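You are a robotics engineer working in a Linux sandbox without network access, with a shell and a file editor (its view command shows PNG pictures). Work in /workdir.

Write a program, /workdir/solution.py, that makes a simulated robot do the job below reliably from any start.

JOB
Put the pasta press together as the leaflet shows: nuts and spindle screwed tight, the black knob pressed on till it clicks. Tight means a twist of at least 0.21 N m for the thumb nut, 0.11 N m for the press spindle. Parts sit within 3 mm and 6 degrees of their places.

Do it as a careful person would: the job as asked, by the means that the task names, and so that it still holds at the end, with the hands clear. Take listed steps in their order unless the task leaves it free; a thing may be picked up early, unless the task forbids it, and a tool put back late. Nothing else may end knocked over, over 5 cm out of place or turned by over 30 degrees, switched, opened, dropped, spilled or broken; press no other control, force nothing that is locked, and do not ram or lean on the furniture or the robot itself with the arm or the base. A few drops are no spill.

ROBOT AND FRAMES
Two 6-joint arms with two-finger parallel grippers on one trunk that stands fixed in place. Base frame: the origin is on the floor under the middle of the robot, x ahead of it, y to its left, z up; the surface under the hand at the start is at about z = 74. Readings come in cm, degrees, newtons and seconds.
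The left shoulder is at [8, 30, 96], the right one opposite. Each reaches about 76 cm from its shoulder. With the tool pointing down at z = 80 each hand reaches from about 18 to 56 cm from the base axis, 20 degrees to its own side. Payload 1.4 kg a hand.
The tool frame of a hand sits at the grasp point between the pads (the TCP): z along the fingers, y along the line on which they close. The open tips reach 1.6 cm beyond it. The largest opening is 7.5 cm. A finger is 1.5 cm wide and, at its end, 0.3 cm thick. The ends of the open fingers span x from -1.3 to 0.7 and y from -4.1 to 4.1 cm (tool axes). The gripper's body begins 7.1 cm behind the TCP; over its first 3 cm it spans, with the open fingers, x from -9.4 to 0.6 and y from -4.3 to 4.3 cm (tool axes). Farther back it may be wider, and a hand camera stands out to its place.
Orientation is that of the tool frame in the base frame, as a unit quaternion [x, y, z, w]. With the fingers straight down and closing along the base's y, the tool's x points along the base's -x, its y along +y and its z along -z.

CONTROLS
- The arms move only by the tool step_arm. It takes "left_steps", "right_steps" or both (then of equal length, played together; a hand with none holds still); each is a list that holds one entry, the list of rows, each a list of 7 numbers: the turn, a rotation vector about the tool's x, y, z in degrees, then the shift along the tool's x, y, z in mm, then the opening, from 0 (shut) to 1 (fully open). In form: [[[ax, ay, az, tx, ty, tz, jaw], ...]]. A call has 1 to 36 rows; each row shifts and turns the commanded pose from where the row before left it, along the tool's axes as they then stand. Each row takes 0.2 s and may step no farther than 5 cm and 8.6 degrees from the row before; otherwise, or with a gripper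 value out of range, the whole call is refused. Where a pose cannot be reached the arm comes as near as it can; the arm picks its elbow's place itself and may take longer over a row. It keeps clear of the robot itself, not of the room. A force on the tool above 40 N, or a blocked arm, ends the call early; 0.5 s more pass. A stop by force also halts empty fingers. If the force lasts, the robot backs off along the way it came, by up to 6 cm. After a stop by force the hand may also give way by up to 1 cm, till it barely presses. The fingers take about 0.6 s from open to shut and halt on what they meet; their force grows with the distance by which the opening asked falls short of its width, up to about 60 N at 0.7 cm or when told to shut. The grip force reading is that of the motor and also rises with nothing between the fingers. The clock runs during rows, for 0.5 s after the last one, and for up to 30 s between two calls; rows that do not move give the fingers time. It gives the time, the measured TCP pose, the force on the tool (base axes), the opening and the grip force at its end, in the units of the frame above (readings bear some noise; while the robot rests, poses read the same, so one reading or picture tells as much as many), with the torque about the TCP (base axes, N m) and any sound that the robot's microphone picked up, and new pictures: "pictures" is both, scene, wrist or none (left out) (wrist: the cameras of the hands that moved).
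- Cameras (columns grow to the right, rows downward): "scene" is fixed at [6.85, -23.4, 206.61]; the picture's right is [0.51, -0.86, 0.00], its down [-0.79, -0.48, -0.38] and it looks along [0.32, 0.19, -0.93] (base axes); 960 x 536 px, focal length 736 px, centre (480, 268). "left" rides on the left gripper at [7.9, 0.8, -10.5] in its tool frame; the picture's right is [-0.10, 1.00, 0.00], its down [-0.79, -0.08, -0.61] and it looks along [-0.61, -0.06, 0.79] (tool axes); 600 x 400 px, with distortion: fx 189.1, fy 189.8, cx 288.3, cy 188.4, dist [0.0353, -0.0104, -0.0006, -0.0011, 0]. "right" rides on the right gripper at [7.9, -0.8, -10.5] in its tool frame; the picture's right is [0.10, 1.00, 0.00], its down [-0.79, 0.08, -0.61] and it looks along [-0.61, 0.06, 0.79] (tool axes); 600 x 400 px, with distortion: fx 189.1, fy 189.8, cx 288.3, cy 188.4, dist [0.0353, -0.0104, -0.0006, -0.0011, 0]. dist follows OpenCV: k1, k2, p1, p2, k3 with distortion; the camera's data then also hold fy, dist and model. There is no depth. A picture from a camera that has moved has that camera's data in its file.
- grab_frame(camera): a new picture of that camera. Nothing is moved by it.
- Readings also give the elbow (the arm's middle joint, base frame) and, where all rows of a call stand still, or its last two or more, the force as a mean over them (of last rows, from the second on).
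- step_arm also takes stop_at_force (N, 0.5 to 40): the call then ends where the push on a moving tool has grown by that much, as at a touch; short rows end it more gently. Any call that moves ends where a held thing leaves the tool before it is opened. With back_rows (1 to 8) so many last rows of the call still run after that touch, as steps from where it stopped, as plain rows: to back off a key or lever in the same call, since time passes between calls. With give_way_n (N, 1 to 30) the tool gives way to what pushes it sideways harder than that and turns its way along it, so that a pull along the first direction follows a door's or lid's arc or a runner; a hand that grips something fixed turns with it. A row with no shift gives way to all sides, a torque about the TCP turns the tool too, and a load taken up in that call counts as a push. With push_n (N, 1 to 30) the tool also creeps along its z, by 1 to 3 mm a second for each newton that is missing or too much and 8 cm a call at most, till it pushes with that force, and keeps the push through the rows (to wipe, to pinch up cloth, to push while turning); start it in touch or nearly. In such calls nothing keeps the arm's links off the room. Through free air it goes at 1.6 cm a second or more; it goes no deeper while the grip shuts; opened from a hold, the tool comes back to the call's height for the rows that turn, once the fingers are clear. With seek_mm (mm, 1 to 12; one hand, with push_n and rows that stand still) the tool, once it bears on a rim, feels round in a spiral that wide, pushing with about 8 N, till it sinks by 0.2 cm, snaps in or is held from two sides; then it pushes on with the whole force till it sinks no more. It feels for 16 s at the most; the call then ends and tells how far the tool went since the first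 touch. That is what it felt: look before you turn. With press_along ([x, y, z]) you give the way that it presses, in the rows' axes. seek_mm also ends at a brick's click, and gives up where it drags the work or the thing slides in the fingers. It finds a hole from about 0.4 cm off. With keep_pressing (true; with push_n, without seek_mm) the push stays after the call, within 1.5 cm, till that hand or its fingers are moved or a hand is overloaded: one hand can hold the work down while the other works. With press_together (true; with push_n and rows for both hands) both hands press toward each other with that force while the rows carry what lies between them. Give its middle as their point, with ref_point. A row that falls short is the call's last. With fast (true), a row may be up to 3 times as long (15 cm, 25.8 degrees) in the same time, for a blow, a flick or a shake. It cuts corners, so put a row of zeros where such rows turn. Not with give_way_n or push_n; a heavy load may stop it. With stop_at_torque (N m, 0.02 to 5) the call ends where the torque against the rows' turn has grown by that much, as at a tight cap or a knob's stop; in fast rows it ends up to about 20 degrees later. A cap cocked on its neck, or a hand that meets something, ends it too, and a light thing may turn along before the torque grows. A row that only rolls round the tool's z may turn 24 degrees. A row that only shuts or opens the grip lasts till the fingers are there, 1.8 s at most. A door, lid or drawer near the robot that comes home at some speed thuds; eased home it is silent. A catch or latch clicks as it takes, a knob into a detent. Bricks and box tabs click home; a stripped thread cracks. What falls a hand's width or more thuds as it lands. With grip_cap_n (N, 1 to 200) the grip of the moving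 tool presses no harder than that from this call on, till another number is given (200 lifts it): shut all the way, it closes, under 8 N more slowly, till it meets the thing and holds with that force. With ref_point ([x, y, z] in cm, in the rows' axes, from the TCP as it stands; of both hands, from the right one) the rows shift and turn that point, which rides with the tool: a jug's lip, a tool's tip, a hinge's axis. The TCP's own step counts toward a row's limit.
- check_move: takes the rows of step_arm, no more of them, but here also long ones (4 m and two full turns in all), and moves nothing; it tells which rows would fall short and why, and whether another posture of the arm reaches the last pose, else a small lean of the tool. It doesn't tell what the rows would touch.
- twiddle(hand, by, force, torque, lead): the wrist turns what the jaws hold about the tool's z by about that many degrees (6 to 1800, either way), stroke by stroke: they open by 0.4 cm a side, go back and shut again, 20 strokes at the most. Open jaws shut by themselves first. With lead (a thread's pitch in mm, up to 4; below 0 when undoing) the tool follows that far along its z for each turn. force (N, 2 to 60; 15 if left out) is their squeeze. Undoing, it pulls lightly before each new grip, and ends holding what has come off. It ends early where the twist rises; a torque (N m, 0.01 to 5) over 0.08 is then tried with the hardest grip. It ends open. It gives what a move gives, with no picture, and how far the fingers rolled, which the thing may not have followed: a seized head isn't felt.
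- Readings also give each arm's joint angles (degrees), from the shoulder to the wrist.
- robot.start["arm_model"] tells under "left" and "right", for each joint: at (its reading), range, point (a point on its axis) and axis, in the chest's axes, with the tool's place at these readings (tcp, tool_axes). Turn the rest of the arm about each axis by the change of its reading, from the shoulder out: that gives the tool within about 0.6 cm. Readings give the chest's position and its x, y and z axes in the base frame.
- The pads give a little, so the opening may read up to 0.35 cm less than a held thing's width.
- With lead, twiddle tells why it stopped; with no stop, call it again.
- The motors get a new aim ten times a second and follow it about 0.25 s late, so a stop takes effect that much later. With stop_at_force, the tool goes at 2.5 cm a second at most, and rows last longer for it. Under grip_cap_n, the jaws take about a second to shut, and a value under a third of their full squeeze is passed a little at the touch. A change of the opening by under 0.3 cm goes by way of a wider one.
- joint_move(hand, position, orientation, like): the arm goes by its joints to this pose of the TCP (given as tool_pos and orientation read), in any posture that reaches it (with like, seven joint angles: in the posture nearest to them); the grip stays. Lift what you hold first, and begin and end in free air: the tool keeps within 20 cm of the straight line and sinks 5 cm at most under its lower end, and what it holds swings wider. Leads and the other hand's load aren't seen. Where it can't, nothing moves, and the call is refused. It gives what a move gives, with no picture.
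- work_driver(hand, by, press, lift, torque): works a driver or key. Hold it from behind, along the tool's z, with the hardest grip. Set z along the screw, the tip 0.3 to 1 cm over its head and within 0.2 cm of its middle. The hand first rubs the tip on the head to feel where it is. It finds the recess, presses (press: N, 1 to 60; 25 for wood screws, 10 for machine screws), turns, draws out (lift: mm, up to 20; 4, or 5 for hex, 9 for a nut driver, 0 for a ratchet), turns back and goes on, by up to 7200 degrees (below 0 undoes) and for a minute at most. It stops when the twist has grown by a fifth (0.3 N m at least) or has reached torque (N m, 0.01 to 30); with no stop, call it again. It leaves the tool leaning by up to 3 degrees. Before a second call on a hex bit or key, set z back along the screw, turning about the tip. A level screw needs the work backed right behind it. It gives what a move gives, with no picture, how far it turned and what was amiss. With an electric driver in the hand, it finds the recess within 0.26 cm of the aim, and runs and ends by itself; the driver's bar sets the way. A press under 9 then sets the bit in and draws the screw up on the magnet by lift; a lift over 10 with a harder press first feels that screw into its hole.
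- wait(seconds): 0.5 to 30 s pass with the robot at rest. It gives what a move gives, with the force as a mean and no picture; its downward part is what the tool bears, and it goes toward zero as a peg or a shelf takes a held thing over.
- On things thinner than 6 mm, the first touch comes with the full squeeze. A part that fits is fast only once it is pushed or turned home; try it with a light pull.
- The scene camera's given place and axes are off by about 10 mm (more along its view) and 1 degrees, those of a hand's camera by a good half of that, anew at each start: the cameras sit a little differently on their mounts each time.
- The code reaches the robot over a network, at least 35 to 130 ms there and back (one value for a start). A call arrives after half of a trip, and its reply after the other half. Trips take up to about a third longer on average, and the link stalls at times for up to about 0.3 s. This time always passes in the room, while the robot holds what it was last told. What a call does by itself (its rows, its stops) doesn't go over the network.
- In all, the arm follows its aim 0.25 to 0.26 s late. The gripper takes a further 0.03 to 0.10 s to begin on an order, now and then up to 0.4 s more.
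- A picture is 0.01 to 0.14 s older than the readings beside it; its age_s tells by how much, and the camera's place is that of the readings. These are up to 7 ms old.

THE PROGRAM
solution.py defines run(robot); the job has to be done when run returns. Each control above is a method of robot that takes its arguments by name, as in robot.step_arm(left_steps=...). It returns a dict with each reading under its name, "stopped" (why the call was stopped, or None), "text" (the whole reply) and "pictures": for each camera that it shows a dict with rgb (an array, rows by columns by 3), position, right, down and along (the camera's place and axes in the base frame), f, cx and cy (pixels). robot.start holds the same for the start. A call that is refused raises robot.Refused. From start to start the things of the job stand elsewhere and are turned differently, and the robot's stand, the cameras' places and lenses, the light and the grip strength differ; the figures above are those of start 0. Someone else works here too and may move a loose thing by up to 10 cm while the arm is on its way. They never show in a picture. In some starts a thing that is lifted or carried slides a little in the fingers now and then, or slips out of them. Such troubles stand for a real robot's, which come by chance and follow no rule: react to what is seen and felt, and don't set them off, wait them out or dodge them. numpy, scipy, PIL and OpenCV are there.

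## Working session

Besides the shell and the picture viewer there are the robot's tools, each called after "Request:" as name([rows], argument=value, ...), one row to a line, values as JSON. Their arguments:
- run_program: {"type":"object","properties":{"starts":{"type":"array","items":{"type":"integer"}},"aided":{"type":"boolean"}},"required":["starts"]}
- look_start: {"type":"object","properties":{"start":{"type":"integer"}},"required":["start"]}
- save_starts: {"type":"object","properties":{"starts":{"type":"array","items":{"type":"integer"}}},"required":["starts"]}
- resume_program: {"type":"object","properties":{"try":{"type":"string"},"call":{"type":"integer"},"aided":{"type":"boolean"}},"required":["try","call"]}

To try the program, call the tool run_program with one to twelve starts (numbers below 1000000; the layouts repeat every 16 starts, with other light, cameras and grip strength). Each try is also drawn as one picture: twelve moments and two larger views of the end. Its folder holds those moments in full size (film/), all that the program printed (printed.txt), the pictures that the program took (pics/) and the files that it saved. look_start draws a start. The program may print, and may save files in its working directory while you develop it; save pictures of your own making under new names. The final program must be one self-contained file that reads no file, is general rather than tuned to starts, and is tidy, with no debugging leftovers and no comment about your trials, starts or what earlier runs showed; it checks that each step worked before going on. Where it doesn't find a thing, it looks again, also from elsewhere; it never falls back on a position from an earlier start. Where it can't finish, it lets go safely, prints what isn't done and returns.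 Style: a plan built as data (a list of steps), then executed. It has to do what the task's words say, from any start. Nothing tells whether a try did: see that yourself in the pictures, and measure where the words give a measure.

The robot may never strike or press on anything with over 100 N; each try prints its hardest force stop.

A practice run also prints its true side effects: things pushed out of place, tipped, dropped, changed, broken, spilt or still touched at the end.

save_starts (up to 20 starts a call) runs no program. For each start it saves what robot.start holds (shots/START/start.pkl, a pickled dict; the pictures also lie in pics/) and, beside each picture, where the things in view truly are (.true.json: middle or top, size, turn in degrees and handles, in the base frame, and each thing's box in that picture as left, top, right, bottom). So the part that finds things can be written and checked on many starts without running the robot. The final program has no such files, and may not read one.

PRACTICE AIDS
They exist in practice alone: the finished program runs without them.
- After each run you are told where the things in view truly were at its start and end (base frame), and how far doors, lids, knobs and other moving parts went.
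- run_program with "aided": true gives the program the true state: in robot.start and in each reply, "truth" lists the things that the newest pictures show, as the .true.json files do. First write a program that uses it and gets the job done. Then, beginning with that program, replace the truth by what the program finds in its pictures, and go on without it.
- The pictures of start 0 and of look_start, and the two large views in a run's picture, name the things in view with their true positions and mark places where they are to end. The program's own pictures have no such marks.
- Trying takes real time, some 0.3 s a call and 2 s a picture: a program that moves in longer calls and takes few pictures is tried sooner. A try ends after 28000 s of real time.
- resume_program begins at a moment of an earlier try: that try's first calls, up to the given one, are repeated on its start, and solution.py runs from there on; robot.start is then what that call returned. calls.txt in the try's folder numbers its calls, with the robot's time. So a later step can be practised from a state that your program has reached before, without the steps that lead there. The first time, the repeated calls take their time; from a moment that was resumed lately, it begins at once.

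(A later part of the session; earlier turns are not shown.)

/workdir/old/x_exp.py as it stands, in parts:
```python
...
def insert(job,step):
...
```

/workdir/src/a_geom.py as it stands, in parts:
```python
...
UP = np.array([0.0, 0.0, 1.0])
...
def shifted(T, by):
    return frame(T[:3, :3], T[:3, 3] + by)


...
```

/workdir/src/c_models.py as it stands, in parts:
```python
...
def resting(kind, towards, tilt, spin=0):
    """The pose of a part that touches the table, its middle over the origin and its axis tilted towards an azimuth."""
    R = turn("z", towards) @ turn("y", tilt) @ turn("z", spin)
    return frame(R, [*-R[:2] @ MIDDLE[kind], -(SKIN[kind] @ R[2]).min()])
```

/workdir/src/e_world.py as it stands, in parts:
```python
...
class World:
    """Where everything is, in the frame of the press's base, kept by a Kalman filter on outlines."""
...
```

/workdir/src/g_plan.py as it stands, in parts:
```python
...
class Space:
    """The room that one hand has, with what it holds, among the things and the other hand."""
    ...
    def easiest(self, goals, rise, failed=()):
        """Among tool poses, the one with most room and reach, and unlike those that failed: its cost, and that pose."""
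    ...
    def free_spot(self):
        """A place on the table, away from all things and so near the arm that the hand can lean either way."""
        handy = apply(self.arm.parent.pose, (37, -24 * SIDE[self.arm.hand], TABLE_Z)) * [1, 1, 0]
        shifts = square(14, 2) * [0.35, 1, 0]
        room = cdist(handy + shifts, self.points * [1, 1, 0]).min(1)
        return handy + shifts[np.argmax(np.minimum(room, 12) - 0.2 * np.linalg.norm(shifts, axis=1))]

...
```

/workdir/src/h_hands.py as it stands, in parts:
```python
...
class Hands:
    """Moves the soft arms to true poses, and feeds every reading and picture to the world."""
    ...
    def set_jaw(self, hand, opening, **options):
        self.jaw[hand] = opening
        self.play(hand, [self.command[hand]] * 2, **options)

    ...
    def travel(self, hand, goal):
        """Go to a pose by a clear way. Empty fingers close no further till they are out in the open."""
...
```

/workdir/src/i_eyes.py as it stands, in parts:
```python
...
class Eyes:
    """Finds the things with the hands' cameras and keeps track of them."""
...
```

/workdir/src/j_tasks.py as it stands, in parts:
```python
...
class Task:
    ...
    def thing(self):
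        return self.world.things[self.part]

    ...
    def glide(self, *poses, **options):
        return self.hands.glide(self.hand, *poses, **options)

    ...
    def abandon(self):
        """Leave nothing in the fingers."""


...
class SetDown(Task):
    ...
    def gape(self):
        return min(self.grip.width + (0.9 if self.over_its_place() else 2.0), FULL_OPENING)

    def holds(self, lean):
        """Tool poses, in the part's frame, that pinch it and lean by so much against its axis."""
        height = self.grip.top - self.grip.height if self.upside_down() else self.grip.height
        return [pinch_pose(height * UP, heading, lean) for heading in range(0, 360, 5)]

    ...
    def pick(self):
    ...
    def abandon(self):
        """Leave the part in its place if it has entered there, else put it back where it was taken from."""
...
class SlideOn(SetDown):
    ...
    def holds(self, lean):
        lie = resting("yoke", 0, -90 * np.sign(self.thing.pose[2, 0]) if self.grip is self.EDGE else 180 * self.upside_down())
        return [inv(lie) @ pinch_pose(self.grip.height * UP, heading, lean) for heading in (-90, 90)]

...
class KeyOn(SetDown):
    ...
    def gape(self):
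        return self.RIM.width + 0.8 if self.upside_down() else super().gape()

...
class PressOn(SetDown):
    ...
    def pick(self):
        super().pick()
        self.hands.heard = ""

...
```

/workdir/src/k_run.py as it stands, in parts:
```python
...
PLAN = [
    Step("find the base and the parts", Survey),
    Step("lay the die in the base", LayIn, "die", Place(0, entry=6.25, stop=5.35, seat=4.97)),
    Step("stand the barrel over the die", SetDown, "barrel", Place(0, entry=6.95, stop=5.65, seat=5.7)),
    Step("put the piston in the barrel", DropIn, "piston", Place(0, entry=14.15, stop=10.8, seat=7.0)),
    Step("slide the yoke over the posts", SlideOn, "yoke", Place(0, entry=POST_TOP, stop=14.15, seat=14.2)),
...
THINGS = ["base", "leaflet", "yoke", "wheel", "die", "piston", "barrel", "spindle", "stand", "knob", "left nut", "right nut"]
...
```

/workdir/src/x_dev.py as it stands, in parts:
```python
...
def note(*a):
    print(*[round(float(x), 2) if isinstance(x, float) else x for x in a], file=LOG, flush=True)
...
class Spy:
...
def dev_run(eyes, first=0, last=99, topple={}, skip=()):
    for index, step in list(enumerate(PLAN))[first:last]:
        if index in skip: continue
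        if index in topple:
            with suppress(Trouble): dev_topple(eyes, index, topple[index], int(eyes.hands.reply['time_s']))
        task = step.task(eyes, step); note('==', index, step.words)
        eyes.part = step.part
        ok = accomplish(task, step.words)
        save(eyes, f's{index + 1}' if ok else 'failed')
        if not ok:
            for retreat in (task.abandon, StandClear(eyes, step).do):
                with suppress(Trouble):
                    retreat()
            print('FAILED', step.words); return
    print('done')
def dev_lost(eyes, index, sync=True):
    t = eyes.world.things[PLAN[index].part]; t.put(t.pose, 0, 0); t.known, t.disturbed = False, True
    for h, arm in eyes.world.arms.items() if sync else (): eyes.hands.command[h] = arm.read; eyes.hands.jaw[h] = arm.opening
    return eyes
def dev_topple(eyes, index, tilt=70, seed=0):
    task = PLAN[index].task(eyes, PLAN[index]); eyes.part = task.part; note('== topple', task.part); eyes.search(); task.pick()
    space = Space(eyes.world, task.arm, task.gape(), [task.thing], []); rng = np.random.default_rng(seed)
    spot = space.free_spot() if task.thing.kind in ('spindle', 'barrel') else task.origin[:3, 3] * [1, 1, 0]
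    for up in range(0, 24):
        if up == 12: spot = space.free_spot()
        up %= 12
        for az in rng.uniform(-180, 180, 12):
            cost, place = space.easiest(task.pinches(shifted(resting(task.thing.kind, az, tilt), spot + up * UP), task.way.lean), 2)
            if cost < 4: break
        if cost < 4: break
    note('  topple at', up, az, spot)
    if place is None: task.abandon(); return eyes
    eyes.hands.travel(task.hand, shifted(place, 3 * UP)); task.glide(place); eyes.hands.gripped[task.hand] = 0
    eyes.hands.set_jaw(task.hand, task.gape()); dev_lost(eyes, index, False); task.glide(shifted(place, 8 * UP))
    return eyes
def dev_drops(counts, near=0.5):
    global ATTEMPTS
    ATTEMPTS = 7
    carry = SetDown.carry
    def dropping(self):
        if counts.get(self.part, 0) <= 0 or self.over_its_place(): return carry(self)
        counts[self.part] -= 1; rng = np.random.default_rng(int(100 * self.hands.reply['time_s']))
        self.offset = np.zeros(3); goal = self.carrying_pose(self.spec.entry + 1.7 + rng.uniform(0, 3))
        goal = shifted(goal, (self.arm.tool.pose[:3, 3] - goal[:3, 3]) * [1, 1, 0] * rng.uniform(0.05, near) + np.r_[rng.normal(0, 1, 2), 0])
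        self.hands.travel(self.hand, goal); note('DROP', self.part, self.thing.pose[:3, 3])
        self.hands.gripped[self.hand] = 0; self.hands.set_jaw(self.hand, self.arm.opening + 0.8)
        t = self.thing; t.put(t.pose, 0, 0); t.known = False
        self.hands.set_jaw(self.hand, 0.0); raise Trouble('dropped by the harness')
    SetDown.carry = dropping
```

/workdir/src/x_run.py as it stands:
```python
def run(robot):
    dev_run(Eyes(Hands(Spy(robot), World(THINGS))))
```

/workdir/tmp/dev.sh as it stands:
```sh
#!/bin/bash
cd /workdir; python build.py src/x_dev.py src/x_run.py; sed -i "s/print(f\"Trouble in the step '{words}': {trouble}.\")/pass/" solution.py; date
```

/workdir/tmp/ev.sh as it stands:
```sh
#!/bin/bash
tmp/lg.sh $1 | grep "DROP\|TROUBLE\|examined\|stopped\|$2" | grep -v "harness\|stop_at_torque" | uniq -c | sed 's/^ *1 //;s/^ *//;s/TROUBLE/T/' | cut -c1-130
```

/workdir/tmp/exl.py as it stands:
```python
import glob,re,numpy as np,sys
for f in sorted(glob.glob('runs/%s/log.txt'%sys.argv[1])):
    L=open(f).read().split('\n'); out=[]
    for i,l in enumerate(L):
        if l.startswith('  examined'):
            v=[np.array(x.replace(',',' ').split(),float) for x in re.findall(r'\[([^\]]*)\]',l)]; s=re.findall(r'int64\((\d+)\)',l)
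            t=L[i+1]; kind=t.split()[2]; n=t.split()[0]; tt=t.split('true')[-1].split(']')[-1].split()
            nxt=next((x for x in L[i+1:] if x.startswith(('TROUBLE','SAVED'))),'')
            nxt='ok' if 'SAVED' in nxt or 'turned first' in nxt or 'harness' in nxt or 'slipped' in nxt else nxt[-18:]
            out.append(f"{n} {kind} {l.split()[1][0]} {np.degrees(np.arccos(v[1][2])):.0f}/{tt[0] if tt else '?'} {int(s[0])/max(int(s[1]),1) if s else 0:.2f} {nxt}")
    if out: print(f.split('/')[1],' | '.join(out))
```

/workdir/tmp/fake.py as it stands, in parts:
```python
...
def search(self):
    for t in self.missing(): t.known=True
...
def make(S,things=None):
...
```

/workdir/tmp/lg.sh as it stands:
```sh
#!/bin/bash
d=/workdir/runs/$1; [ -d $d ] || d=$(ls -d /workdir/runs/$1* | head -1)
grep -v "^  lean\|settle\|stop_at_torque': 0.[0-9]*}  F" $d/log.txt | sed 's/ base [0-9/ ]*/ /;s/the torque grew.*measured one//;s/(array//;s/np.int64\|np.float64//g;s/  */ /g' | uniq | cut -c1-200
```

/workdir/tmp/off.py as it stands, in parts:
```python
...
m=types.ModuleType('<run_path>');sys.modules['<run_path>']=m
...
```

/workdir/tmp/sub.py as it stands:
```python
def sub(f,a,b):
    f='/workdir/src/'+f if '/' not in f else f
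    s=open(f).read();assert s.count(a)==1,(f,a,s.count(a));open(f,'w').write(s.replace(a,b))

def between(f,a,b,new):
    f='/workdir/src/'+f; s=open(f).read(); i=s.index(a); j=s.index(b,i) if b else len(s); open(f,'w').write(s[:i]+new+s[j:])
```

```bash
cd /workdir && python - <<'EOF'
import sys; sys.path.insert(0,'tmp')
from sub import sub, between
between('x_dev.py','def dev_topple','def dev_drops','''def dev_topple(eyes, index, choices, seed=0):
    task = PLAN[index].task(eyes, PLAN[index]); eyes.part = task.part; note('== topple', task.part); eyes.search(); task.pick()
    space = Space(eyes.world, task.arm, task.gape(), [task.thing], []); rng = np.random.default_rng(seed)
    tilt, spin = choices[rng.integers(len(choices))]
    spot = space.free_spot()
    for up in range(0, 16):
        for az in rng.uniform(-180, 180, 16):
            cost, place = space.easiest(shifted(resting(task.thing.kind, az, tilt, spin), spot + up * UP) @ task.holds(task.way.lean), 2)
            if cost < 4: break
        if cost < 4: break
    note('  topple at', tilt, spin, up, az, spot)
    if place is None: task.abandon(); return eyes
    eyes.hands.travel(task.hand, shifted(place, 3 * UP)); task.glide(place); eyes.hands.gripped[task.hand] = 0
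    eyes.hands.set_jaw(task.hand, task.gape()); dev_lost(eyes, index, False); task.glide(shifted(place, -5 * place[:3, 2] + 2 * UP))
    return eyes
''')
sub('x_dev.py',"int(eyes.hands.reply['time_s']))\n","int(100 * eyes.hands.reply['time_s']))\n")
open('src/x_run.py','w').write('''def run(robot):
    global ATTEMPTS
    ATTEMPTS = 6
    dev_run(Eyes(Hands(Spy(robot), World(THINGS))), skip=[5, 6, 7, 8, 9, 10, 14], topple={1: [(130, 0)], 4: [(120, 90), (120, 90), (80, 0)], 13: [(120, 0)]})
''')
EOF
tmp/dev.sh; cat > tmp/t20.py <<'EOF'
import sys
sys.argv=sys.argv[:1]+['0','v']
__name__='x'; exec(open('/workdir/tmp/fake.py').read())
m.note=lambda *a: print(*a) if 'topple' in a[0] else None
for S in (0,3):
  for i,c in ((1,(130,0)),(4,(120,90)),(4,(80,0)),(13,(120,0))):
    f,e=make(S); f.r['time_s']=0
    try: dev_topple(e,i,[c],S)
    except Trouble as t: print(t)
EOF
export OMP_NUM_THREADS=1; python tmp/t20.py 2>&1 | cut -c1-200 | grep -v LIMIT
```

```text
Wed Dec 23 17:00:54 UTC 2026
== topple die
  topple at 130 0 10 99.24882771665818 [-15.8  31.    0. ]
== topple yoke
  topple at 120 90 8 125.3848349790216 [-13. -19.   0.]
== topple yoke
  topple at 80 0 4 -72.46939218518787 [-13. -19.   0.]
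== topple wheel
  topple at 120 0 8 -135.16030589929795 [-16.5 -31.    0. ]
== topple die
  topple at 130 0 10 -117.39191422021429 [-15.1  33.    0. ]
== topple yoke
  topple at 120 90 6 -106.11630271796835 [-13. -19.   0.]
== topple yoke
  topple at 80 0 4 103.33177696395757 [-13. -19.   0.]
== topple wheel
  topple at 120 0 10 -84.54413153950931 [-17.9  -7.    0. ]
```

Request:
run_program(starts=[0,1,2,3,4,5,6,7], aided=true)

```text
start 0: the program ran to its end; ended at 1462 s after 535 calls; force stops 0; side effects: none; picture: runs/041_start0/film.png
truly, at the start (base frame, cm): pasta die middle [46.3, 8.3, 75.0], turned -73.0 degrees; press barrel middle [49.3, 30.2, 78.2], turned -82.0 degrees; press piston middle [48.1, 21.6, 76.1], turned -118.0 degrees; press yoke middle [35.6, -16.2, 75.1], turned -106.0 degrees; hand wheel middle [62.2, -25.4, 75.1], turned -97.0 degrees; thumb nut middle [59.5, -0.5, 74.8], turned -76.0 degrees; thumb nut middle [51.2, -18.8, 74.8], turned -97.0 degrees; press spindle middle [48.5, -38.0, 80.3], turned -90.0 degrees; spindle knob middle [51.8, 15.3, 75.0], turned -99.0 degrees; leaflet middle [74.7, 5.3, 87.3], turned -95.0 degrees
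truly, at the end (base frame, cm): press barrel middle [50.1, -5.0, 83.9], turned -82.0 degrees; press yoke middle [50.0, -5.0, 89.3], turned -90.0 degrees; hand wheel middle [50.0, -5.0, 94.2], turned -98.0 degrees; thumb nut middle [59.5, -0.5, 74.8], turned -76.0 degrees; thumb nut middle [51.2, -18.7, 74.8], turned -96.0 degrees; press spindle middle [50.0, -5.0, 90.9], turned -46.0 degrees; spindle knob middle [51.8, 15.3, 75.0], turned -99.0 degrees
done

start 1: the program ran to its end; ended at 1262 s after 485 calls; force stops 0; side effects: none; picture: runs/041_start1/film.png
truly, at the start (base frame, cm): pasta die middle [34.7, -0.3, 75.0], turned -82.0 degrees; press barrel middle [39.7, 27.7, 78.2], turned -124.0 degrees; press piston middle [48.6, 21.4, 76.1], turned -98.0 degrees; press yoke middle [35.7, -13.5, 75.1], turned -71.0 degrees; hand wheel middle [43.4, -27.5, 75.1], turned -89.0 degrees; thumb nut middle [41.1, 8.5, 74.8], turned -125.0 degrees; thumb nut middle [51.6, -19.6, 74.8], turned -77.0 degrees; spindle knob middle [47.6, 7.3, 75.0], turned -81.0 degrees
truly, at the end (base frame, cm): press barrel middle [50.1, -5.0, 83.9], turned -169.0 degrees; press yoke middle [49.9, -5.0, 89.3], turned -90.0 degrees; hand wheel middle [49.9, -5.0, 94.2], turned 129.0 degrees; thumb nut middle [41.1, 8.5, 74.8], turned -125.0 degrees; thumb nut middle [51.6, -19.6, 74.8], turned -77.0 degrees; press spindle middle [49.9, -5.0, 90.9], turned -50.0 degrees; spindle knob middle [47.6, 7.3, 75.0], turned -81.0 degrees
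done

start 2: the program crashed; ended at 71 s after 23 calls; force stops 0; side effects: pp die is still touched; picture: runs/041_start2/film.png
truly, at the start (base frame, cm): pasta die middle [33.2, 1.4, 75.0], turned -78.0 degrees; press barrel middle [39.7, 27.3, 78.2], turned -90.0 degrees; press piston middle [47.0, 21.2, 76.1], turned -108.0 degrees; press yoke middle [40.5, -18.4, 75.1], turned -72.0 degrees; hand wheel middle [63.5, -19.1, 75.1], turned -102.0 degrees; thumb nut middle [61.3, 6.2, 74.8], turned -121.0 degrees; thumb nut middle [50.5, -23.2, 74.8], turned -83.0 degrees; spindle knob middle [43.3, 10.2, 75.0], turned -113.0 degrees
truly, at the end (base frame, cm): pasta die middle [33.3, 1.2, 78.3], turned -78.0 degrees; press barrel middle [39.7, 27.3, 78.2], turned -90.0 degrees; press piston middle [47.0, 21.2, 76.1], turned -108.0 degrees; press yoke middle [40.5, -18.4, 75.1], turned -72.0 degrees; hand wheel middle [63.5, -19.1, 75.1], turned -102.0 degrees; thumb nut middle [61.3, 6.2, 74.8], turned -121.0 degrees; thumb nut middle [50.5, -23.2, 74.8], turned -83.0 degrees; press spindle middle [48.5, -38.0, 80.3], turned -90.0 degrees; spindle knob middle [43.3, 10.2, 75.0], turned -113.0 degrees
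Traceback (most recent call last):
  File "solution.py", line 2185, in run
    dev_run(Eyes(Hands(Spy(robot), World(THINGS))), skip=[5, 6, 7, 8, 9, 10, 14], topple={1: [(130, 0)], 4: [(120, 90), (120, 90), (80, 0)], 13: [(120, 0)]})
    ~~~~~~~^^^^^^^^^^^^^^^^^^^^^^^^^^^^^^^^^^^^^^^^^^^^^^^^^^^^^^^^^^^^^^^^^^^^^^^^^^^^^^^^^^^^^^^^^^^^^^^^^^^^^^^^^^^^^^^^^^^^^^^^^^^^^^^^^^^^^^^^^^^^^^^^^^
  File "solution.py", line 2139, in dev_run
    ok = accomplish(task, step.words)
  File "solution.py", line 2050, in accomplish
    task.do()
    ~~~~~~~^^
  File "solution.py", line 1529, in do
    if not self.way.direct:
           ^^^^^^^^^^^^^^^
AttributeError: 'NoneType' object has no attribute 'direct'

start 3: the program ran to its end; ended at 1310 s after 485 calls; force stops 0; side effects: none; picture: runs/041_start3/film.png
truly, at the start (base frame, cm): pasta die middle [44.1, 11.9, 75.0], turned -81.0 degrees; press barrel middle [62.6, 23.3, 78.2], turned -127.0 degrees; press piston middle [35.8, 13.3, 76.1], turned -86.0 degrees; press yoke middle [41.7, -23.8, 75.1], turned -119.0 degrees; hand wheel middle [53.6, -27.6, 75.1], turned -81.0 degrees; thumb nut middle [58.2, 10.8, 74.8], turned -76.0 degrees; thumb nut middle [50.3, -18.9, 74.8], turned -97.0 degrees; press spindle middle [48.5, -38.0, 80.3], turned -90.0 degrees; spindle knob middle [45.4, 19.6, 75.0], turned -88.0 degrees; leaflet middle [75.6, -14.9, 87.3], turned -100.0 degrees
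truly, at the end (base frame, cm): press barrel middle [50.0, -5.0, 83.9], turned -122.0 degrees; press yoke middle [50.0, -5.0, 89.3], turned 90.0 degrees; hand wheel middle [50.0, -5.0, 94.2], turned 129.0 degrees; thumb nut middle [58.2, 10.8, 74.8], turned -76.0 degrees; thumb nut middle [50.3, -18.9, 74.8], turned -97.0 degrees; press spindle middle [50.0, -5.0, 90.9], turned -51.0 degrees; spindle knob middle [45.4, 19.6, 75.0], turned -88.0 degrees
done

start 4: the program ran to its end; ended at 1501 s after 520 calls; force stops 0; side effects: none; picture: runs/041_start4/film.png
truly, at the start (base frame, cm): pasta die middle [39.3, 7.0, 75.0], turned -73.0 degrees; press barrel middle [47.0, 30.2, 78.2], turned -125.0 degrees; press piston middle [45.6, 18.3, 76.1], turned -124.0 degrees; press yoke middle [43.6, -22.4, 75.1], turned -58.0 degrees; hand wheel middle [63.6, -21.4, 75.1], turned -110.0 degrees; thumb nut middle [48.7, 8.2, 74.8], turned -81.0 degrees; thumb nut middle [53.0, -23.9, 74.8], turned -101.0 degrees; spindle knob middle [53.6, 7.1, 75.0], turned -79.0 degrees; leaflet middle [75.4, 9.0, 87.3], turned -92.0 degrees
truly, at the end (base frame, cm): press barrel middle [50.0, -5.0, 83.9], turned -125.0 degrees; press yoke middle [50.0, -5.0, 89.3], turned 90.0 degrees; hand wheel middle [50.0, -5.0, 94.2], turned 132.0 degrees; thumb nut middle [48.7, 8.2, 74.8], turned -81.0 degrees; thumb nut middle [53.0, -23.9, 74.8], turned -101.0 degrees; press spindle middle [50.0, -5.0, 90.9], turned -48.0 degrees; spindle knob middle [53.6, 7.1, 75.0], turned -79.0 degrees
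done

start 5: the program ran to its end; ended at 1389 s after 522 calls; force stops 0; side effects: none; picture: runs/041_start5/film.png
truly, at the start (base frame, cm): pasta die middle [45.5, 8.4, 75.0], turned -99.0 degrees; press barrel middle [58.1, 26.1, 78.2], turned -92.0 degrees; press piston middle [48.3, 19.0, 76.1], turned -100.0 degrees; press yoke middle [37.1, -16.2, 75.1], turned -87.0 degrees; hand wheel middle [58.1, -29.9, 75.1], turned -92.0 degrees; thumb nut middle [53.9, 10.8, 74.8], turned -85.0 degrees; thumb nut middle [47.0, -20.7, 74.8], turned -72.0 degrees; press spindle middle [48.5, -38.0, 80.3], turned -90.0 degrees; spindle knob middle [59.6, 17.7, 75.0], turned -94.0 degrees; leaflet middle [76.9, -10.2, 87.3], turned -85.0 degrees
truly, at the end (base frame, cm): press barrel middle [50.1, -5.0, 83.9], turned -85.0 degrees; press yoke middle [50.0, -5.0, 89.3], turned 89.0 degrees; hand wheel middle [50.0, -5.1, 94.2], turned 128.0 degrees; thumb nut middle [53.9, 10.8, 74.8], turned -85.0 degrees; thumb nut middle [47.0, -20.7, 74.8], turned -72.0 degrees; press spindle middle [50.0, -5.0, 90.9], turned -51.0 degrees; spindle knob middle [59.6, 17.7, 75.0], turned -94.0 degrees
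done

start 6: the program ran to its end; ended at 1153 s after 467 calls; force stops 0; side effects: none; picture: runs/041_start6/film.png
truly, at the start (base frame, cm): pasta die middle [47.7, 11.2, 75.0], turned -74.0 degrees; press barrel middle [65.9, 13.6, 78.2], turned -73.0 degrees; press piston middle [37.0, 14.6, 76.1], turned -72.0 degrees; press yoke middle [38.7, -14.6, 75.1], turned -92.0 degrees; hand wheel middle [57.8, -28.8, 75.1], turned -85.0 degrees; thumb nut middle [61.4, 6.5, 74.8], turned -83.0 degrees; thumb nut middle [52.7, -18.3, 74.8], turned -60.0 degrees; spindle knob middle [47.4, 18.0, 75.0], turned -89.0 degrees; leaflet middle [80.6, -14.5, 87.3], turned -71.0 degrees
truly, at the end (base frame, cm): press barrel middle [50.2, -5.0, 83.9], turned -58.0 degrees; press yoke middle [50.0, -5.0, 89.3], turned -91.0 degrees; hand wheel middle [50.0, -5.0, 94.2], turned -105.0 degrees; thumb nut middle [61.4, 6.5, 74.8], turned -83.0 degrees; thumb nut middle [52.7, -18.3, 74.8], turned -60.0 degrees; press spindle middle [50.0, -5.0, 90.9], turned -45.0 degrees; spindle knob middle [47.4, 18.0, 75.0], turned -89.0 degrees
done

start 7: the program ran to its end; ended at 1653 s after 610 calls; force stops 0; side effects: none; picture: runs/041_start7/film.png
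truly, at the start (base frame, cm): pasta die middle [34.6, -1.2, 75.0], turned -113.0 degrees; press barrel middle [54.8, 25.9, 78.2], turned -54.0 degrees; press piston middle [41.1, 13.3, 76.1], turned -75.0 degrees; press yoke middle [39.9, -18.8, 75.1], turned -69.0 degrees; hand wheel middle [64.2, -26.5, 75.1], turned -101.0 degrees; thumb nut middle [51.3, 11.3, 74.8], turned -114.0 degrees; thumb nut middle [51.1, -22.6, 74.8], turned -54.0 degrees; press spindle middle [48.5, -38.0, 80.3], turned -90.0 degrees; spindle knob middle [56.6, 14.6, 75.0], turned -86.0 degrees; leaflet middle [76.0, 5.7, 87.3], turned -73.0 degrees
truly, at the end (base frame, cm): press barrel middle [50.1, -5.0, 83.9], turned -48.0 degrees; press piston middle [50.1, -5.1, 83.1], turned -49.0 degrees; press yoke middle [50.0, -5.0, 89.3], turned -91.0 degrees; hand wheel middle [28.9, -39.6, 75.1], turned -76.0 degrees; thumb nut middle [51.3, 11.3, 74.8], turned -114.0 degrees; thumb nut middle [51.1, -22.6, 74.8], turned -54.0 degrees; press spindle middle [50.0, -5.0, 90.9], turned -47.0 degrees; spindle knob middle [56.6, 14.6, 75.0], turned -86.0 degrees
FAILED put the wheel on the spindle
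```

```bash
cd /workdir; python tmp/exl.py '041*' | cut -c1-700; for s in 0 1 2 3 4 5 6 7; do echo "--- $s"; tmp/ev.sh 041_start$s "topple" | grep -v "examined\|turned first"; done
```

```text
041_start0 #42 die T 180/180 0.97 d has no clear way | #423 wheel T 169/11 0.64 ok | #449 wheel T 180/180 0.78 ok | #475 wheel T 0/0 0.86 ok
041_start1 #45 die T 180/180 0.93 d has no clear way | #438 wheel T 26/26 0.93 ok
041_start3 #42 die T 90/95 0.79 ok | #190 yoke T 180/180 1.00 ok | #214 yoke T 90/90 0.99 ok | #446 wheel T 0/0 0.98 ok
041_start4 #42 die T 90/95 0.84 ok | #181 yoke T 180/180 1.00  seen where it was | #199 yoke T 180/180 1.00 ok | #227 yoke T 0/0 0.99 ok | #482 wheel T 0/0 0.96 ok
041_start5 #71 die T 90/95 0.81 ok | #221 yoke T 180/180 1.00 d has no clear way | #481 wheel T 0/0 0.97 ok
041_start6 #52 die T 0/0 0.76 ok | #413 wheel T 0/0 0.98 ok
041_start7 #43 die T 180/180 0.89 e was out of reach | #72 die T 90/95 0.87 ok | #208 yoke T 180/180 1.00 ok | #235 yoke T 90/90 1.00 ok
--- 0
== topple die
topple at 130 0 10 -116.44 [-15.81 29.96 0. ]
T the right hand has no clear way
== topple yoke
topple at 120 90 15 37.99 [-13.29 -18.32 0. ]
== topple wheel
topple at 120 0 8 139.69 [-12.8 -18.59 0. ]
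--- 1
== topple die
topple at 130 0 10 98.48 [-17.47 21.13 0. ]
T the right hand has no clear way
== topple yoke
topple at 120 90 15 -103.73 [-17.22 -8.88 0. ]
== topple wheel
topple at 120 0 10 132.02 [-12.52 -19.12 0. ]
--- 2
== topple die
topple at 130 0 10 100.85 [-17.56 20.85 0. ]
--- 3
== topple die
topple at 130 0 10 115.43 [-14.15 33.9 0. ]
== topple yoke
topple at 120 90 5 120.07 [-13.37 -19.91 0. ]
== topple wheel
topple at 120 0 8 137.08 [-13.52 -20.22 0. ]
--- 4
== topple die
topple at 130 0 10 115.23 [-17.17 29.67 0. ]
== topple yoke
topple at 120 90 4 135.93 [-13.58 -17.98 0. ]
T the yoke is not seen where it was
#214 {} stopped in row 13 (left hand): the held thing left the tool; the commanded pose is now the measured one F [0.5, -0.7, -1.2
T the yoke slipped out of the fingers
== topple wheel
topple at 120 0 8 120.33 [-13.37 -18.04 0. ]
T the wheel is nowhere in sight
#516 {} stopped in row 6 (right hand): the held thing left the tool; the commanded pose is now the measured one F [-1.4, 0.2, -0.8
T the wheel slipped out of the fingers
--- 5
== topple die
topple at 130 0 10 108.76 [-15.13 28.97 0. ]
T the left hand has no clear way
T the piston is not seen where it was
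== topple yoke
topple at 80 0 4 -78.37 [-15.64 -21.12 0. ]
T the right hand has no clear way
== topple wheel
topple at 120 0 9 132.04 [-15.78 -21.08 0. ]
--- 6
== topple die
#36 {} stopped in row 9 (left hand): the held thing left the tool; the commanded pose is now the measured one F [2.1, -0.3, 1.0] M
T the die slipped out of the fingers
== topple yoke
topple at 120 90 15 96.56 [-12.34 -18.65 0. ]
== topple wheel
topple at 120 0 10 -98.0 [-11.89 -19.18 0. ]
--- 7
== topple die
topple at 130 0 10 97.08 [-13.63 32.18 0. ]
T the right hand was stopped on its way: a pose was out of reach
== topple yoke
topple at 120 90 7 133.09 [-13.47 -17.65 0. ]
== topple wheel
topple at 120 0 9 129.87 [-13.4 -17.75 0. ]
6 T the wheel is nowhere in sight
```

```bash
cd /workdir && for s in 0 1 3 4 5 6 7; do tmp/lg.sh 041_start$s | grep "look die" | tail -1 | cut -c1-140; done; tmp/lg.sh 041_start0 | sed -n '/topple at 130/,/SAVED s2/p' | cut -c1-180; echo; tmp/lg.sh 041_start7 | sed -n '/topple at 130/,/SAVED s2/p' | cut -c1-220 | head -36
```

```text
 #104 look die [-0.13 0.08 5.02] [-1.2 -0.1] 23/41 25/36 true [-0.2 0. 5. ] 180 26.0
 #103 look die [-0.05 0.06 4.93] [-0.1 -2.5] 28/41 12/29 true [-0.1 0. 5. ] 0 91.0
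 #80 look die [-0.07 -0.03 5.01] [ 1.3 -0.2] 41/45 11/26 true [0. 0. 5.] 0 120.0
 #74 look die [ 0.09 -0.04 5. ] [1.4 0.1] 28/44 10/34 true [0. 0.1 5. ] 0 140.0
 #106 look die [-0.06 0.02 5.02] [ 0.8 -0. ] 39/50 15/30 true [-0.1 0. 5. ] 0 107.0
 #88 look die [-0.05 -0. 5.01] [1. 0.1] 35/38 11/24 true [-0.1 0. 5. ] 0 -90.0
 #105 look die [-0.03 -0.04 5.01] [1. 0.2] 39/47 12/29 true [0. 0. 5.] 0 -62.0
 topple at 130 0 10 -116.44 [-15.81 29.96 0. ]
 #25 {} heard: thud F [-0.4, 0.0, 0.6] M [-0.03, -0.04, 0.03] op 6.61
== 1 lay the die in the base
 #31 look die [-15.18 30.67 13.02] [-19.4 -39.2] 0/0 0/0 true [-16. 27.4 0. ] 180 79.0
 #34 look die [-15.18 30.67 13.02] [-19.4 -39.2] 0/0 0/0 true [-16. 27.4 0. ] 180 79.0
 #37 look die [-15.18 30.67 13.02] [-19.4 -39.2] 0/0 0/0 true [-16. 27.4 0. ] 180 79.0
 find die True [-16.09 27.68 0. ] [-0. 0. 1.] (0.54, [], ((40), (42)))
 #40 look die [-16.08 27.66 0. ] [-0. 0.] 0/0 true [-16. 27.4 0. ] 180 79.0
 merits [(0.96, 180), (0.65, 0), (0.37, 90), (0.36, 90), (0.36, 90), (0.35, 90), (0.34, 90), (0.33, 90), (0.32, 90), (0.31, 90), (0.31, 90), (0.31, 90)]
 #42 look die [-16.15 27.55 1.97] [0. 0.] 0/0 true [-16. 27.4 0. ] 180 79.0
 merits [(1.93, 180), (1.34, 0), (0.7, 90), (0.67, 90), (0.62, 90), (0.62, 90), (0.61, 90), (0.59, 90), (0.58, 90), (0.54, 90), (0.52, 90), (0.52, 90)]
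 examined True [-16.08 27.57 1.97] [ 0. 0. -1.] ((105), (108))
 #42 look die [-16.08 27.57 1.97] [0. 0.] 105/108 true [-16. 27.4 0. ] 180 79.0
 grip 11.2 right -130 60.01 -112.04 False [-0.77 -0. -0.64] [ 0.64 0. -0.77]
 #46 look die [-16.08 27.57 1.97] [-0. -0.] 51/89 true [-16. 27.4 0. ] 180 79.0
 #48 look die [-16.09 27.59 1.97] [-0. -0.] 58/92 true [-16. 27.4 0. ] 180 79.0
 #50 look die [-16.1 27.57 1.97] [-0. -0.] 52/83 true [-16. 27.4 0. ] 180 79.0
 pick error [-0.02 0.15 -0.13 0.46 0.36 -1.14]
 #53 look die [-16.15 27.45 4.32] [-0.5 -0.3] 48/51 true [-16.1 27.4 2.3] 180 79.0
 #57 look die [-17.44 -31.06 6.07] [21.2 53.2] 74/82 true [-17.1 -30.1 3.4] 92 -27.0
 #59 look die [-17.58 -30.85 3.62] [21.7 53. ] 79/83 true [-17.3 -29.9 1. ] 92 -30.0
 #67 look die [-17.54 -30.75 1.92] [21.8 53. ] 0/0 true [-17.5 -29.6 -1. ] 94 -32.0
 merits [(0.7, 90), (0.59, 90), (0.56, 90), (0.54, 90), (0.51, 90), (0.5, 90), (0.48, 90), (0.47, 90), (0.47, 90), (0.46, 90), (0.45, 90), (0.43, 90)]
TROUBLE the right hand has no clear way
 grip 4.02 right 55 -112.66 0.0 True [ 0.57 -0. -0.82] [-0.91 0. -0.42]
 #70 look die [-17.09 -28.75 2.3 ] [-22.4 -52.7] 41/62 true [-17.5 -29.6 -1. ] 94 -32.0
 #72 look die [-17.11 -28.72 2.3 ] [-22.2 -52.8] 43/65 true [-17.5 -29.6 -1. ] 94 -32.0
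 #74 look die [-17.12 -28.73 2.3 ] [-22.2 -52.8] 57/83 true [-17.5 -29.6 -1. ] 94 -32.0
 #76 look die [-17.14 -28.73 2.3 ] [-22.2 -52.8] 71/87 true [-17.5 -29.6 -1. ] 94 -32.0
 pick error [-0.2 0.16 0.03 0.3 0.98 -0.1 ]
 #80 look die [-16.83 -28.98 5.15] [-21.3 -53.1] 42/51 true [-17.2 -29.8 2.1] 95 -32.0
 #84 look die [ 0.13 -0.08 7.63] [-12.4 1.9] 58/67 33/44 true [-0.1 -0.1 6.9] 167 28.0
 #88 look die [ 0.13 -0.16 6.73] [-14.2 1.4] 60/68 36/45 true [-0.1 -0.1 5.9] 165 27.0
 #92 look die [ 0.03 -0.04 6.63] [-14.2 1.3] 59/72 31/43 true [-0.2 0. 5.8] 165 27.0
 enter [-0.07 -0.11 5.6 ] [-1.2, -0.8, -0.4]
 #94 look die [-0.01 -0.12 5.55] [-13.8 1.1] 36/39 24/31 true [-0.3 -0.1 4.7] 166 27.0
 enter [-0.01 -0.12 5.55] [0.7, 0.1, -1.0]
 #97 look die [-0.12 -0.02 5.61] [-14.3 0.5] 36/38 25/32 true [-0.4 0. 4.8] 165 27.0
 #100 look die [-0.08 -0.02 5.54] [-14.6 0.3] 33/40 23/31 true [-0.4 0. 4.7] 165 27.0
 #104 look die [-0.13 0.08 5.02] [-1.2 -0.1] 23/41 25/36 true [-0.2 0. 5. ] 180 26.0
 among [0.72 0.56 0.49 0.01 0.16]
 seen True [-0.13 0.1 5.03] [-1.03 -0.36]
SAVED s2 call 104 t 349.4

 topple at 130 0 10 97.08 [-13.63 32.18 0. ]
 #26 {} heard: thud F [-0.5, -0.4, -0.4] M [0.07, -0.06, -0.03] op 6.61
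 #27 {} left hand out of reach, approached as far as the arm can: row 4 (row 4: joint 4 at its end (1 is at the shoulder); short by 0.8 cm and 0.0 degrees) F [0.4, 0.0, -0.7] M [0.01, -0.01, 0.02] op 
== 1 lay the die in the base
 #32 look die [-13.25 31.26 13.3 ] [-5.5 42.4] 0/0 0/0 true [-13.5 34.3 0. ] 180 -6.0
 #35 look die [-13.25 31.26 13.3 ] [-5.5 42.4] 0/0 0/0 true [-13.5 34.3 0. ] 180 -6.0
 #38 look die [-13.25 31.26 13.3 ] [-5.5 42.4] 0/0 0/0 true [-13.5 34.3 0. ] 180 -6.0
 find die True [-13.48 34.41 1.97] [ 0. -0. -1.] (0.68, [], ((23), (23)))
 #41 look die [-13.5 34.39 1.97] [ 0. -0.] 0/0 true [-13.5 34.3 0. ] 180 -6.0
 merits [(0.97, 180), (0.67, 0), (0.34, 90), (0.33, 90), (0.3, 90), (0.3, 90), (0.3, 90), (0.3, 90), (0.29, 90), (0.29, 90), (0.29, 90), (0.28, 90)]
 #43 look die [-13.54 34.41 1.97] [ 0. -0.] 0/0 true [-13.5 34.3 0. ] 180 -6.0
 merits [(1.87, 180), (1.23, 0), (0.61, 90), (0.57, 90), (0.56, 90), (0.54, 90), (0.54, 90), (0.53, 90), (0.53, 90), (0.49, 90), (0.48, 90), (0.48, 90)]
 examined True [-13.36 34.32 1.97] [ 0. -0. -1.] ((102), (114))
 #43 look die [-13.36 34.32 1.97] [ 0. -0.] 102/114 true [-13.5 34.3 0. ] 180 -6.0
 grip 11.35 right -130 64.99 -111.24 False [-0.77 -0. -0.64] [ 0.64 0. -0.77]
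 #46 {} right hand out of reach, approached as far as the arm can: row 34 (row 34: the arm would meet the robot's body; short by 0.5 cm and 0.0 degrees) F [0.0, -2.0, -0.4] M [-0.03, 0.02, -0.01] op 6
TROUBLE the right hand was stopped on its way: a pose was out of reach
 grip 11.63 left -130 -60.01 -265.77 False [-0.77 0. -0.64] [ 0.64 0. -0.77]
 #51 look die [-13.48 34.31 1.97] [-0. 0.] 89/92 true [-13.5 34.3 0. ] 180 -6.0
 #53 look die [-13.48 34.31 1.97] [-0. 0.] 71/88 true [-13.5 34.3 0. ] 180 -6.0
 #55 look die [-13.45 34.31 1.97] [-0. 0.] 59/76 true [-13.5 34.3 0. ] 180 -6.0
 pick error [ 0.16 0.04 -0.21 -0.68 -0.18 0.9 ]
 #58 look die [-13.4 34.15 5.14] [ 0.3 -0.9] 55/77 true [-13.5 34.1 3.2] 180 -6.0
 #60 look die [-13.42 32.89 6.48] [ 3.3 -57.2] 77/90 true [-13.3 31.8 3.4] 91 -177.0
 #62 look die [-13.75 32.97 3.79] [ 3.7 -57.2] 73/89 true [-13.7 31.8 0.8] 90 -176.0
 #70 look die [-13.57 33.16 2.09] [ 3.9 -57.2] 0/0 true [-13.5 31.9 -1.1] 95 -179.0
 merits [(0.78, 90), (0.76, 90), (0.73, 90), (0.71, 90), (0.69, 90), (0.67, 90), (0.67, 90), (0.66, 90), (0.65, 90), (0.63, 90), (0.63, 90), (0.62, 90)]
 #72 look die [-13.58 30.94 2.3 ] [-2. 57.3] 0/0 true [-13.5 31.9 -1.1] 95 -179.0
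 merits [(1.57, 90), (1.57, 90), (1.52, 90), (1.4, 90), (1.35, 90), (1.31, 90), (1.29, 90), (1.23, 90), (1.23, 90), (1.17, 90), (1.04, 90), (0.97, 90)]
 examined True [-13.57 33.21 2.3 ] [ 0.1 -1. 0. ] ((72), (83))
 #72 look die [-13.57 33.21 2.3 ] [ 5.6 -57. ] 72/83 true [-13.5 31.9 -1.1] 95 -179.0
TROUBLE the die lay so that it had to be turned first
 grip 4.58 left 60 -84.36 0.0 True [ 0.49 0.17 -0.85] [-0.94 0. -0.34]
 #76 look die [-13.61 33.06 2.3 ] [ 5. -57.1] 43/60 true [-13.5 31.9 -1.1] 95 -179.0
 #78 look die [-13.62 33.04 2.3 ] [ 4.6 -57.1] 51/67 true [-13.5 31.9 -1.1] 95 -179.0
 #80 look die [-13.61 32.99 2.3 ] [ 4. -57.2] 60/85 true [-13.5 31.9 -1.1] 95 -179.0
```

```bash
cd /workdir && tmp/lg.sh 041_start7 | sed -n '/topple wheel/,$p' | cut -c1-160 | sed -n 8,24p; tmp/lg.sh 041_start4 | sed -n '/topple wheel/,$p' | cut -c1-160 | sed -n 8,30p;  tmp/lg.sh 041_start0 | sed -n '/topple wheel/,$p' | cut -c1-200 | sed -n 8,50p
```

```text
 #454 look wheel [ 14.4 -21.58 2.49] [ 0.2 -0.3] -25 278/302 true [ 14.3 -21.5 2.2] 0 -116.0
 topple at 120 0 9 129.87 [-13.4 -17.75 0. ]
== 13 put the wheel on the spindle
 #460 {} heard: thud F [0.9, 0.9, -0.1] M [-0.02, 0.05, 0.02] op 4.89
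 #463 look wheel [-12.79 -18.41 13.3 ] [-31.5 38.2] -3 0/0 0/0 true [-21.1 -34.6 0. ] 0 -76.0
 #466 look wheel [-12.79 -18.41 13.3 ] [-31.5 38.2] -3 0/0 0/0 true [-21.1 -34.6 0. ] 0 -76.0
 #469 look wheel [-12.79 -18.41 13.3 ] [-31.5 38.2] -3 0/0 0/0 true [-21.1 -34.6 0. ] 0 -76.0
 find wheel False [-12.79 -18.41 13.3 ] [-0.55 0.67 -0.5 ] (0.58, [], ((67), (71)))
 #474 look wheel [-12.79 -18.41 13.3 ] [-31.5 38.2] -3 0/0 0/0 true [-21.1 -34.6 0. ] 0 -76.0
 #477 look wheel [-12.79 -18.41 13.3 ] [-31.5 38.2] -3 0/0 0/0 true [-21.1 -34.6 0. ] 0 -76.0
 #480 look wheel [-12.79 -18.41 13.3 ] [-31.5 38.2] -3 0/0 0/0 true [-21.1 -34.6 0. ] 0 -76.0
 #483 look wheel [-12.79 -18.41 13.3 ] [-31.5 38.2] -3 0/0 0/0 true [-21.1 -34.6 0. ] 0 -76.0
 find wheel False [-12.79 -18.41 13.3 ] [-0.55 0.67 -0.5 ] (0.58, [], ((67), (71)))
TROUBLE the wheel is nowhere in sight
 #488 look wheel [-12.79 -18.41 13.3 ] [-31.5 38.2] -3 0/0 0/0 true [-21.1 -34.6 0. ] 0 -76.0
 #491 look wheel [-12.79 -18.41 13.3 ] [-31.5 38.2] -3 0/0 0/0 true [-21.1 -34.6 0. ] 0 -76.0
 #494 look wheel [-12.79 -18.41 13.3 ] [-31.5 38.2] -3 0/0 0/0 true [-21.1 -34.6 0. ] 0 -76.0
 #439 look wheel [ 13.55 -16.41 2.56] [0.4 0.4] -21 231/269 true [ 13.5 -16.5 2.4] 1 -110.0
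 topple at 120 0 8 120.33 [-13.37 -18.04 0. ]
 #443 {} right hand out of reach, approached as far as the arm can: row 5 (row 5: joint 4 at its end (1 is at the shoulder); short by 0.9 cm and 0.0 degrees) F 
== 13 put the wheel on the spindle
 #448 look wheel [-12.86 -19.03 12.39] [-25.3 42.7] -11 0/0 0/0 true [-21.1 -32.1 0. ] 0 -36.0
 #451 look wheel [-12.86 -19.03 12.39] [-25.3 42.7] -11 0/0 0/0 true [-21.1 -32.1 0. ] 0 -36.0
 #454 look wheel [-12.86 -19.03 12.39] [-25.3 42.7] -11 0/0 0/0 true [-21.1 -32.1 0. ] 0 -36.0
 find wheel False [-12.86 -19.03 12.39] [-0.44 0.75 -0.5 ] (0.64, [], ((128), (135)))
 #459 look wheel [-12.86 -19.03 12.39] [-25.3 42.7] -11 0/0 0/0 true [-21.1 -32.1 0. ] 0 -36.0
 #462 look wheel [-12.86 -19.03 12.39] [-25.3 42.7] -11 0/0 0/0 true [-21.1 -32.1 0. ] 0 -36.0
 #465 look wheel [-12.86 -19.03 12.39] [-25.3 42.7] -11 0/0 0/0 true [-21.1 -32.1 0. ] 0 -36.0
 #468 look wheel [-12.86 -19.03 12.39] [-25.3 42.7] -11 0/0 0/0 true [-21.1 -32.1 0. ] 0 -36.0
 find wheel False [-12.86 -19.03 12.39] [-0.44 0.75 -0.5 ] (0.64, [], ((128), (135)))
TROUBLE the wheel is nowhere in sight
 #473 look wheel [-12.86 -19.03 12.39] [-25.3 42.7] -11 0/0 0/0 true [-21.1 -32.1 0. ] 0 -36.0
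 #476 look wheel [-12.86 -19.03 12.39] [-25.3 42.7] -11 0/0 0/0 true [-21.1 -32.1 0. ] 0 -36.0
 #479 look wheel [-12.86 -19.03 12.39] [-25.3 42.7] -11 0/0 0/0 true [-21.1 -32.1 0. ] 0 -36.0
 find wheel True [-21.11 -32.13 -0. ] [-0. 0. 1.] (0.6, [0.37], ((193), (224)))
 #482 look wheel [-21.13 -32.15 0. ] [-0. 0.] -5 0/0 true [-21.1 -32.1 0. ] 0 -36.0
 merits [(0.96, 0), (0.95, 0), (0.95, 0), (0.95, 0), (0.95, 0), (0.95, 0), (0.95, 0), (0.95, 0), (0.76, 180), (0.75, 180), (0.75, 180), (0.75, 180)]
 examined True [-21.23 -32.17 0. ] [0. 0. 1.] ((412), (431))
 #482 look wheel [-21.23 -32.17 0. ] [0. 0.] 54 412/431 true [-21.1 -32.1 0. ] 0 -36.0
 grip 3.24 right 40 -85.66 64.35 True [-0.64 0. -0.77] [-0.64 0. -0.77]
 #404 look wheel [ 12.18 -20.46 2.5 ] [0.4 0.1] -6 185/242 true [ 12.1 -20.4 2.4] 0 -97.0
 topple at 120 0 8 139.69 [-12.8 -18.59 0. ]
 #409 {} right hand out of reach, approached as far as the arm can: row 5 (row 5: the arm would meet the robot's body; short by 1.0 cm and 0.0 degrees) F [0.1, -1.0, 0.3] M [0.04, 0.0, 0.03] op 4.91
== 13 put the wheel on the spindle
 #414 look wheel [-12.05 -19.53 12.97] [-37.6 31.4] -24 0/0 0/0 true [ -4.1 -15.5 -0.4] 11 55.0
 #417 look wheel [-12.05 -19.53 12.97] [-37.6 31.4] -24 0/0 0/0 true [ -4.1 -15.5 -0.4] 11 55.0
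 #420 look wheel [-12.05 -19.53 12.97] [-37.6 31.4] -24 0/0 0/0 true [ -4.1 -15.5 -0.4] 11 55.0
 find wheel True [ -4.47 -15.64 2.29] [ 0. 0. -1.] (0.43, [0.34], ((78), (127)))
 #423 look wheel [ -4.5 -15.66 2.29] [0. 0.] -157 0/0 true [ -4.1 -15.5 -0.4] 11 55.0
 merits [(0.49, 180), (0.47, 0), (0.46, 180), (0.46, 180), (0.46, 0), (0.46, 180), (0.45, 180), (0.45, 180), (0.45, 180), (0.45, 180), (0.45, 0), (0.44, 155)]
 examined True [ -4.24 -15.53 1.99] [ 0.18 0.03 -0.98] ((220), (346))
 #423 look wheel [ -4.24 -15.53 1.99] [10.4 2. ] 144 220/346 true [ -4.1 -15.5 -0.4] 11 55.0
 grip 11.53 left 50 -95.56 -110.57 False [-0.72 0.18 -0.67] [ 0.79 0. -0.62]
 #427 look wheel [ -4.12 -15.47 1.82] [10.6 2.7] 144 186/240 true [ -4.1 -15.5 -0.4] 11 55.0
 #429 look wheel [ -4.08 -15.48 1.82] [10.5 2.7] 144 125/162 true [ -4.1 -15.5 -0.4] 11 55.0
 #431 look wheel [ -4.08 -15.48 1.82] [10.5 2.7] 144 54/148 true [ -4.1 -15.5 -0.4] 11 55.0
 #433 look wheel [ -4.08 -15.48 1.82] [10.5 2.7] 144 45/141 true [ -4.1 -15.5 -0.4] 11 55.0
 pick error [-0.02 -0.01 0.21 -2.3 0.03 -3.11]
 #437 look wheel [ -4.08 -15.99 3.8 ] [11.1 -0.9] 144 99/153 true [ -4.1 -16. 1.4] 11 46.0
 #440 look wheel [-12.51 28.47 7.84] [20.5 52.8] 164 102/157 true [-12.4 28.4 1.2] 98 -31.0
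 #442 look wheel [-12.55 28.78 5.81] [19.4 52.7] 166 102/154 true [-12.4 28.6 -0.7] 101 -34.0
 #449 look wheel [-12.6 28.79 4.28] [19.3 52.6] 167 0/0 true [-11.3 28.2 0. ] 180 -96.0
 merits [(0.78, 180), (0.78, 180), (0.78, 180), (0.77, 180), (0.77, 180), (0.77, 180), (0.77, 180), (0.77, 180), (0.32, 0), (0.32, 0), (0.29, 0), (0.28, 0)]
 examined True [-11.27 28.19 2.29] [ 0. -0. -1.] ((243), (311))
 #449 look wheel [-11.27 28.19 2.29] [ 0. -0.] 174 243/311 true [-11.3 28.2 0. ] 180 -96.0
TROUBLE the wheel lay so that it had to be turned first
 grip 10.39 right 50 53.88 -88.48 False [-0.77 -0. -0.64] [ 0.79 0. -0.62]
 #453 look wheel [-11.3 28.2 2.29] [ 0. -0.] 174 171/203 true [-11.3 28.2 0. ] 180 -96.0
 #455 look wheel [-11.32 28.2 2.29] [-0. -0.] 174 123/156 true [-11.3 28.2 0. ] 180 -96.0
 #457 look wheel [-11.32 28.22 2.29] [ 0. -0.] 174 113/154 true [-11.3 28.2 0. ] 180 -96.0
 #459 look wheel [-11.34 28.2 2.29] [ 0. -0.] 174 120/158 true [-11.3 28.2 0. ] 180 -94.0
 pick error [ 0.16 -0.11 -0.2 0.3 -0.34 -0.27]
 #463 look wheel [-11.1 28.38 4.86] [-0.9 1. ] 174 92/145 true [-11.1 28.3 2.4] 179 -98.0
 #466 look wheel [-12.58 -19.76 8.15] [-0.4 56.2] -6 127/145 true [-12.6 -18.6 2.2] 79 -160.0
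 #468 look wheel [-12.76 -19.66 5.89] [-1.5 56.1] -5 123/143 true [-12.8 -18.5 -0.1] 78 -157.0
 #475 look wheel [-12.86 -19.63 4.31] [-1.4 56. ] -5 0/0 true [-11.4 -21.1 0. ] 0 -126.0
 merits [(0.86, 0), (0.84, 0), (0.84, 0), (0.84, 0), (0.84, 0), (0.84, 0), (0.84, 0), (0.84, 0), (0.4, 180), (0.39, 180), (0.38, 180), (0.38, 180)]
 examined True [-11.45 -21.06 0. ] [0. 0. 1.] ((250), (292))
 #475 look wheel [-11.45 -21.06 0. ] [0. 0.] 24 250/292 true [-11.4 -21.1 0. ] 0 -126.0
TROUBLE the wheel lay so that it had to be turned first
 grip 2.79 right 35 8.63 64.86 True [-0.57 0. -0.82] [-0.57 0. -0.82]
 #478 look wheel [-11.45 -21.08 0. ] [-0. 0.] 24 311/327 true [-11.4 -21.1 0. ] 0 -126.0
 #480 look wheel [-11.45 -21.09 0. ] [-0. 0.] 24 294/311 true [-11.4 -21.1 0. ] 0 -126.0
```

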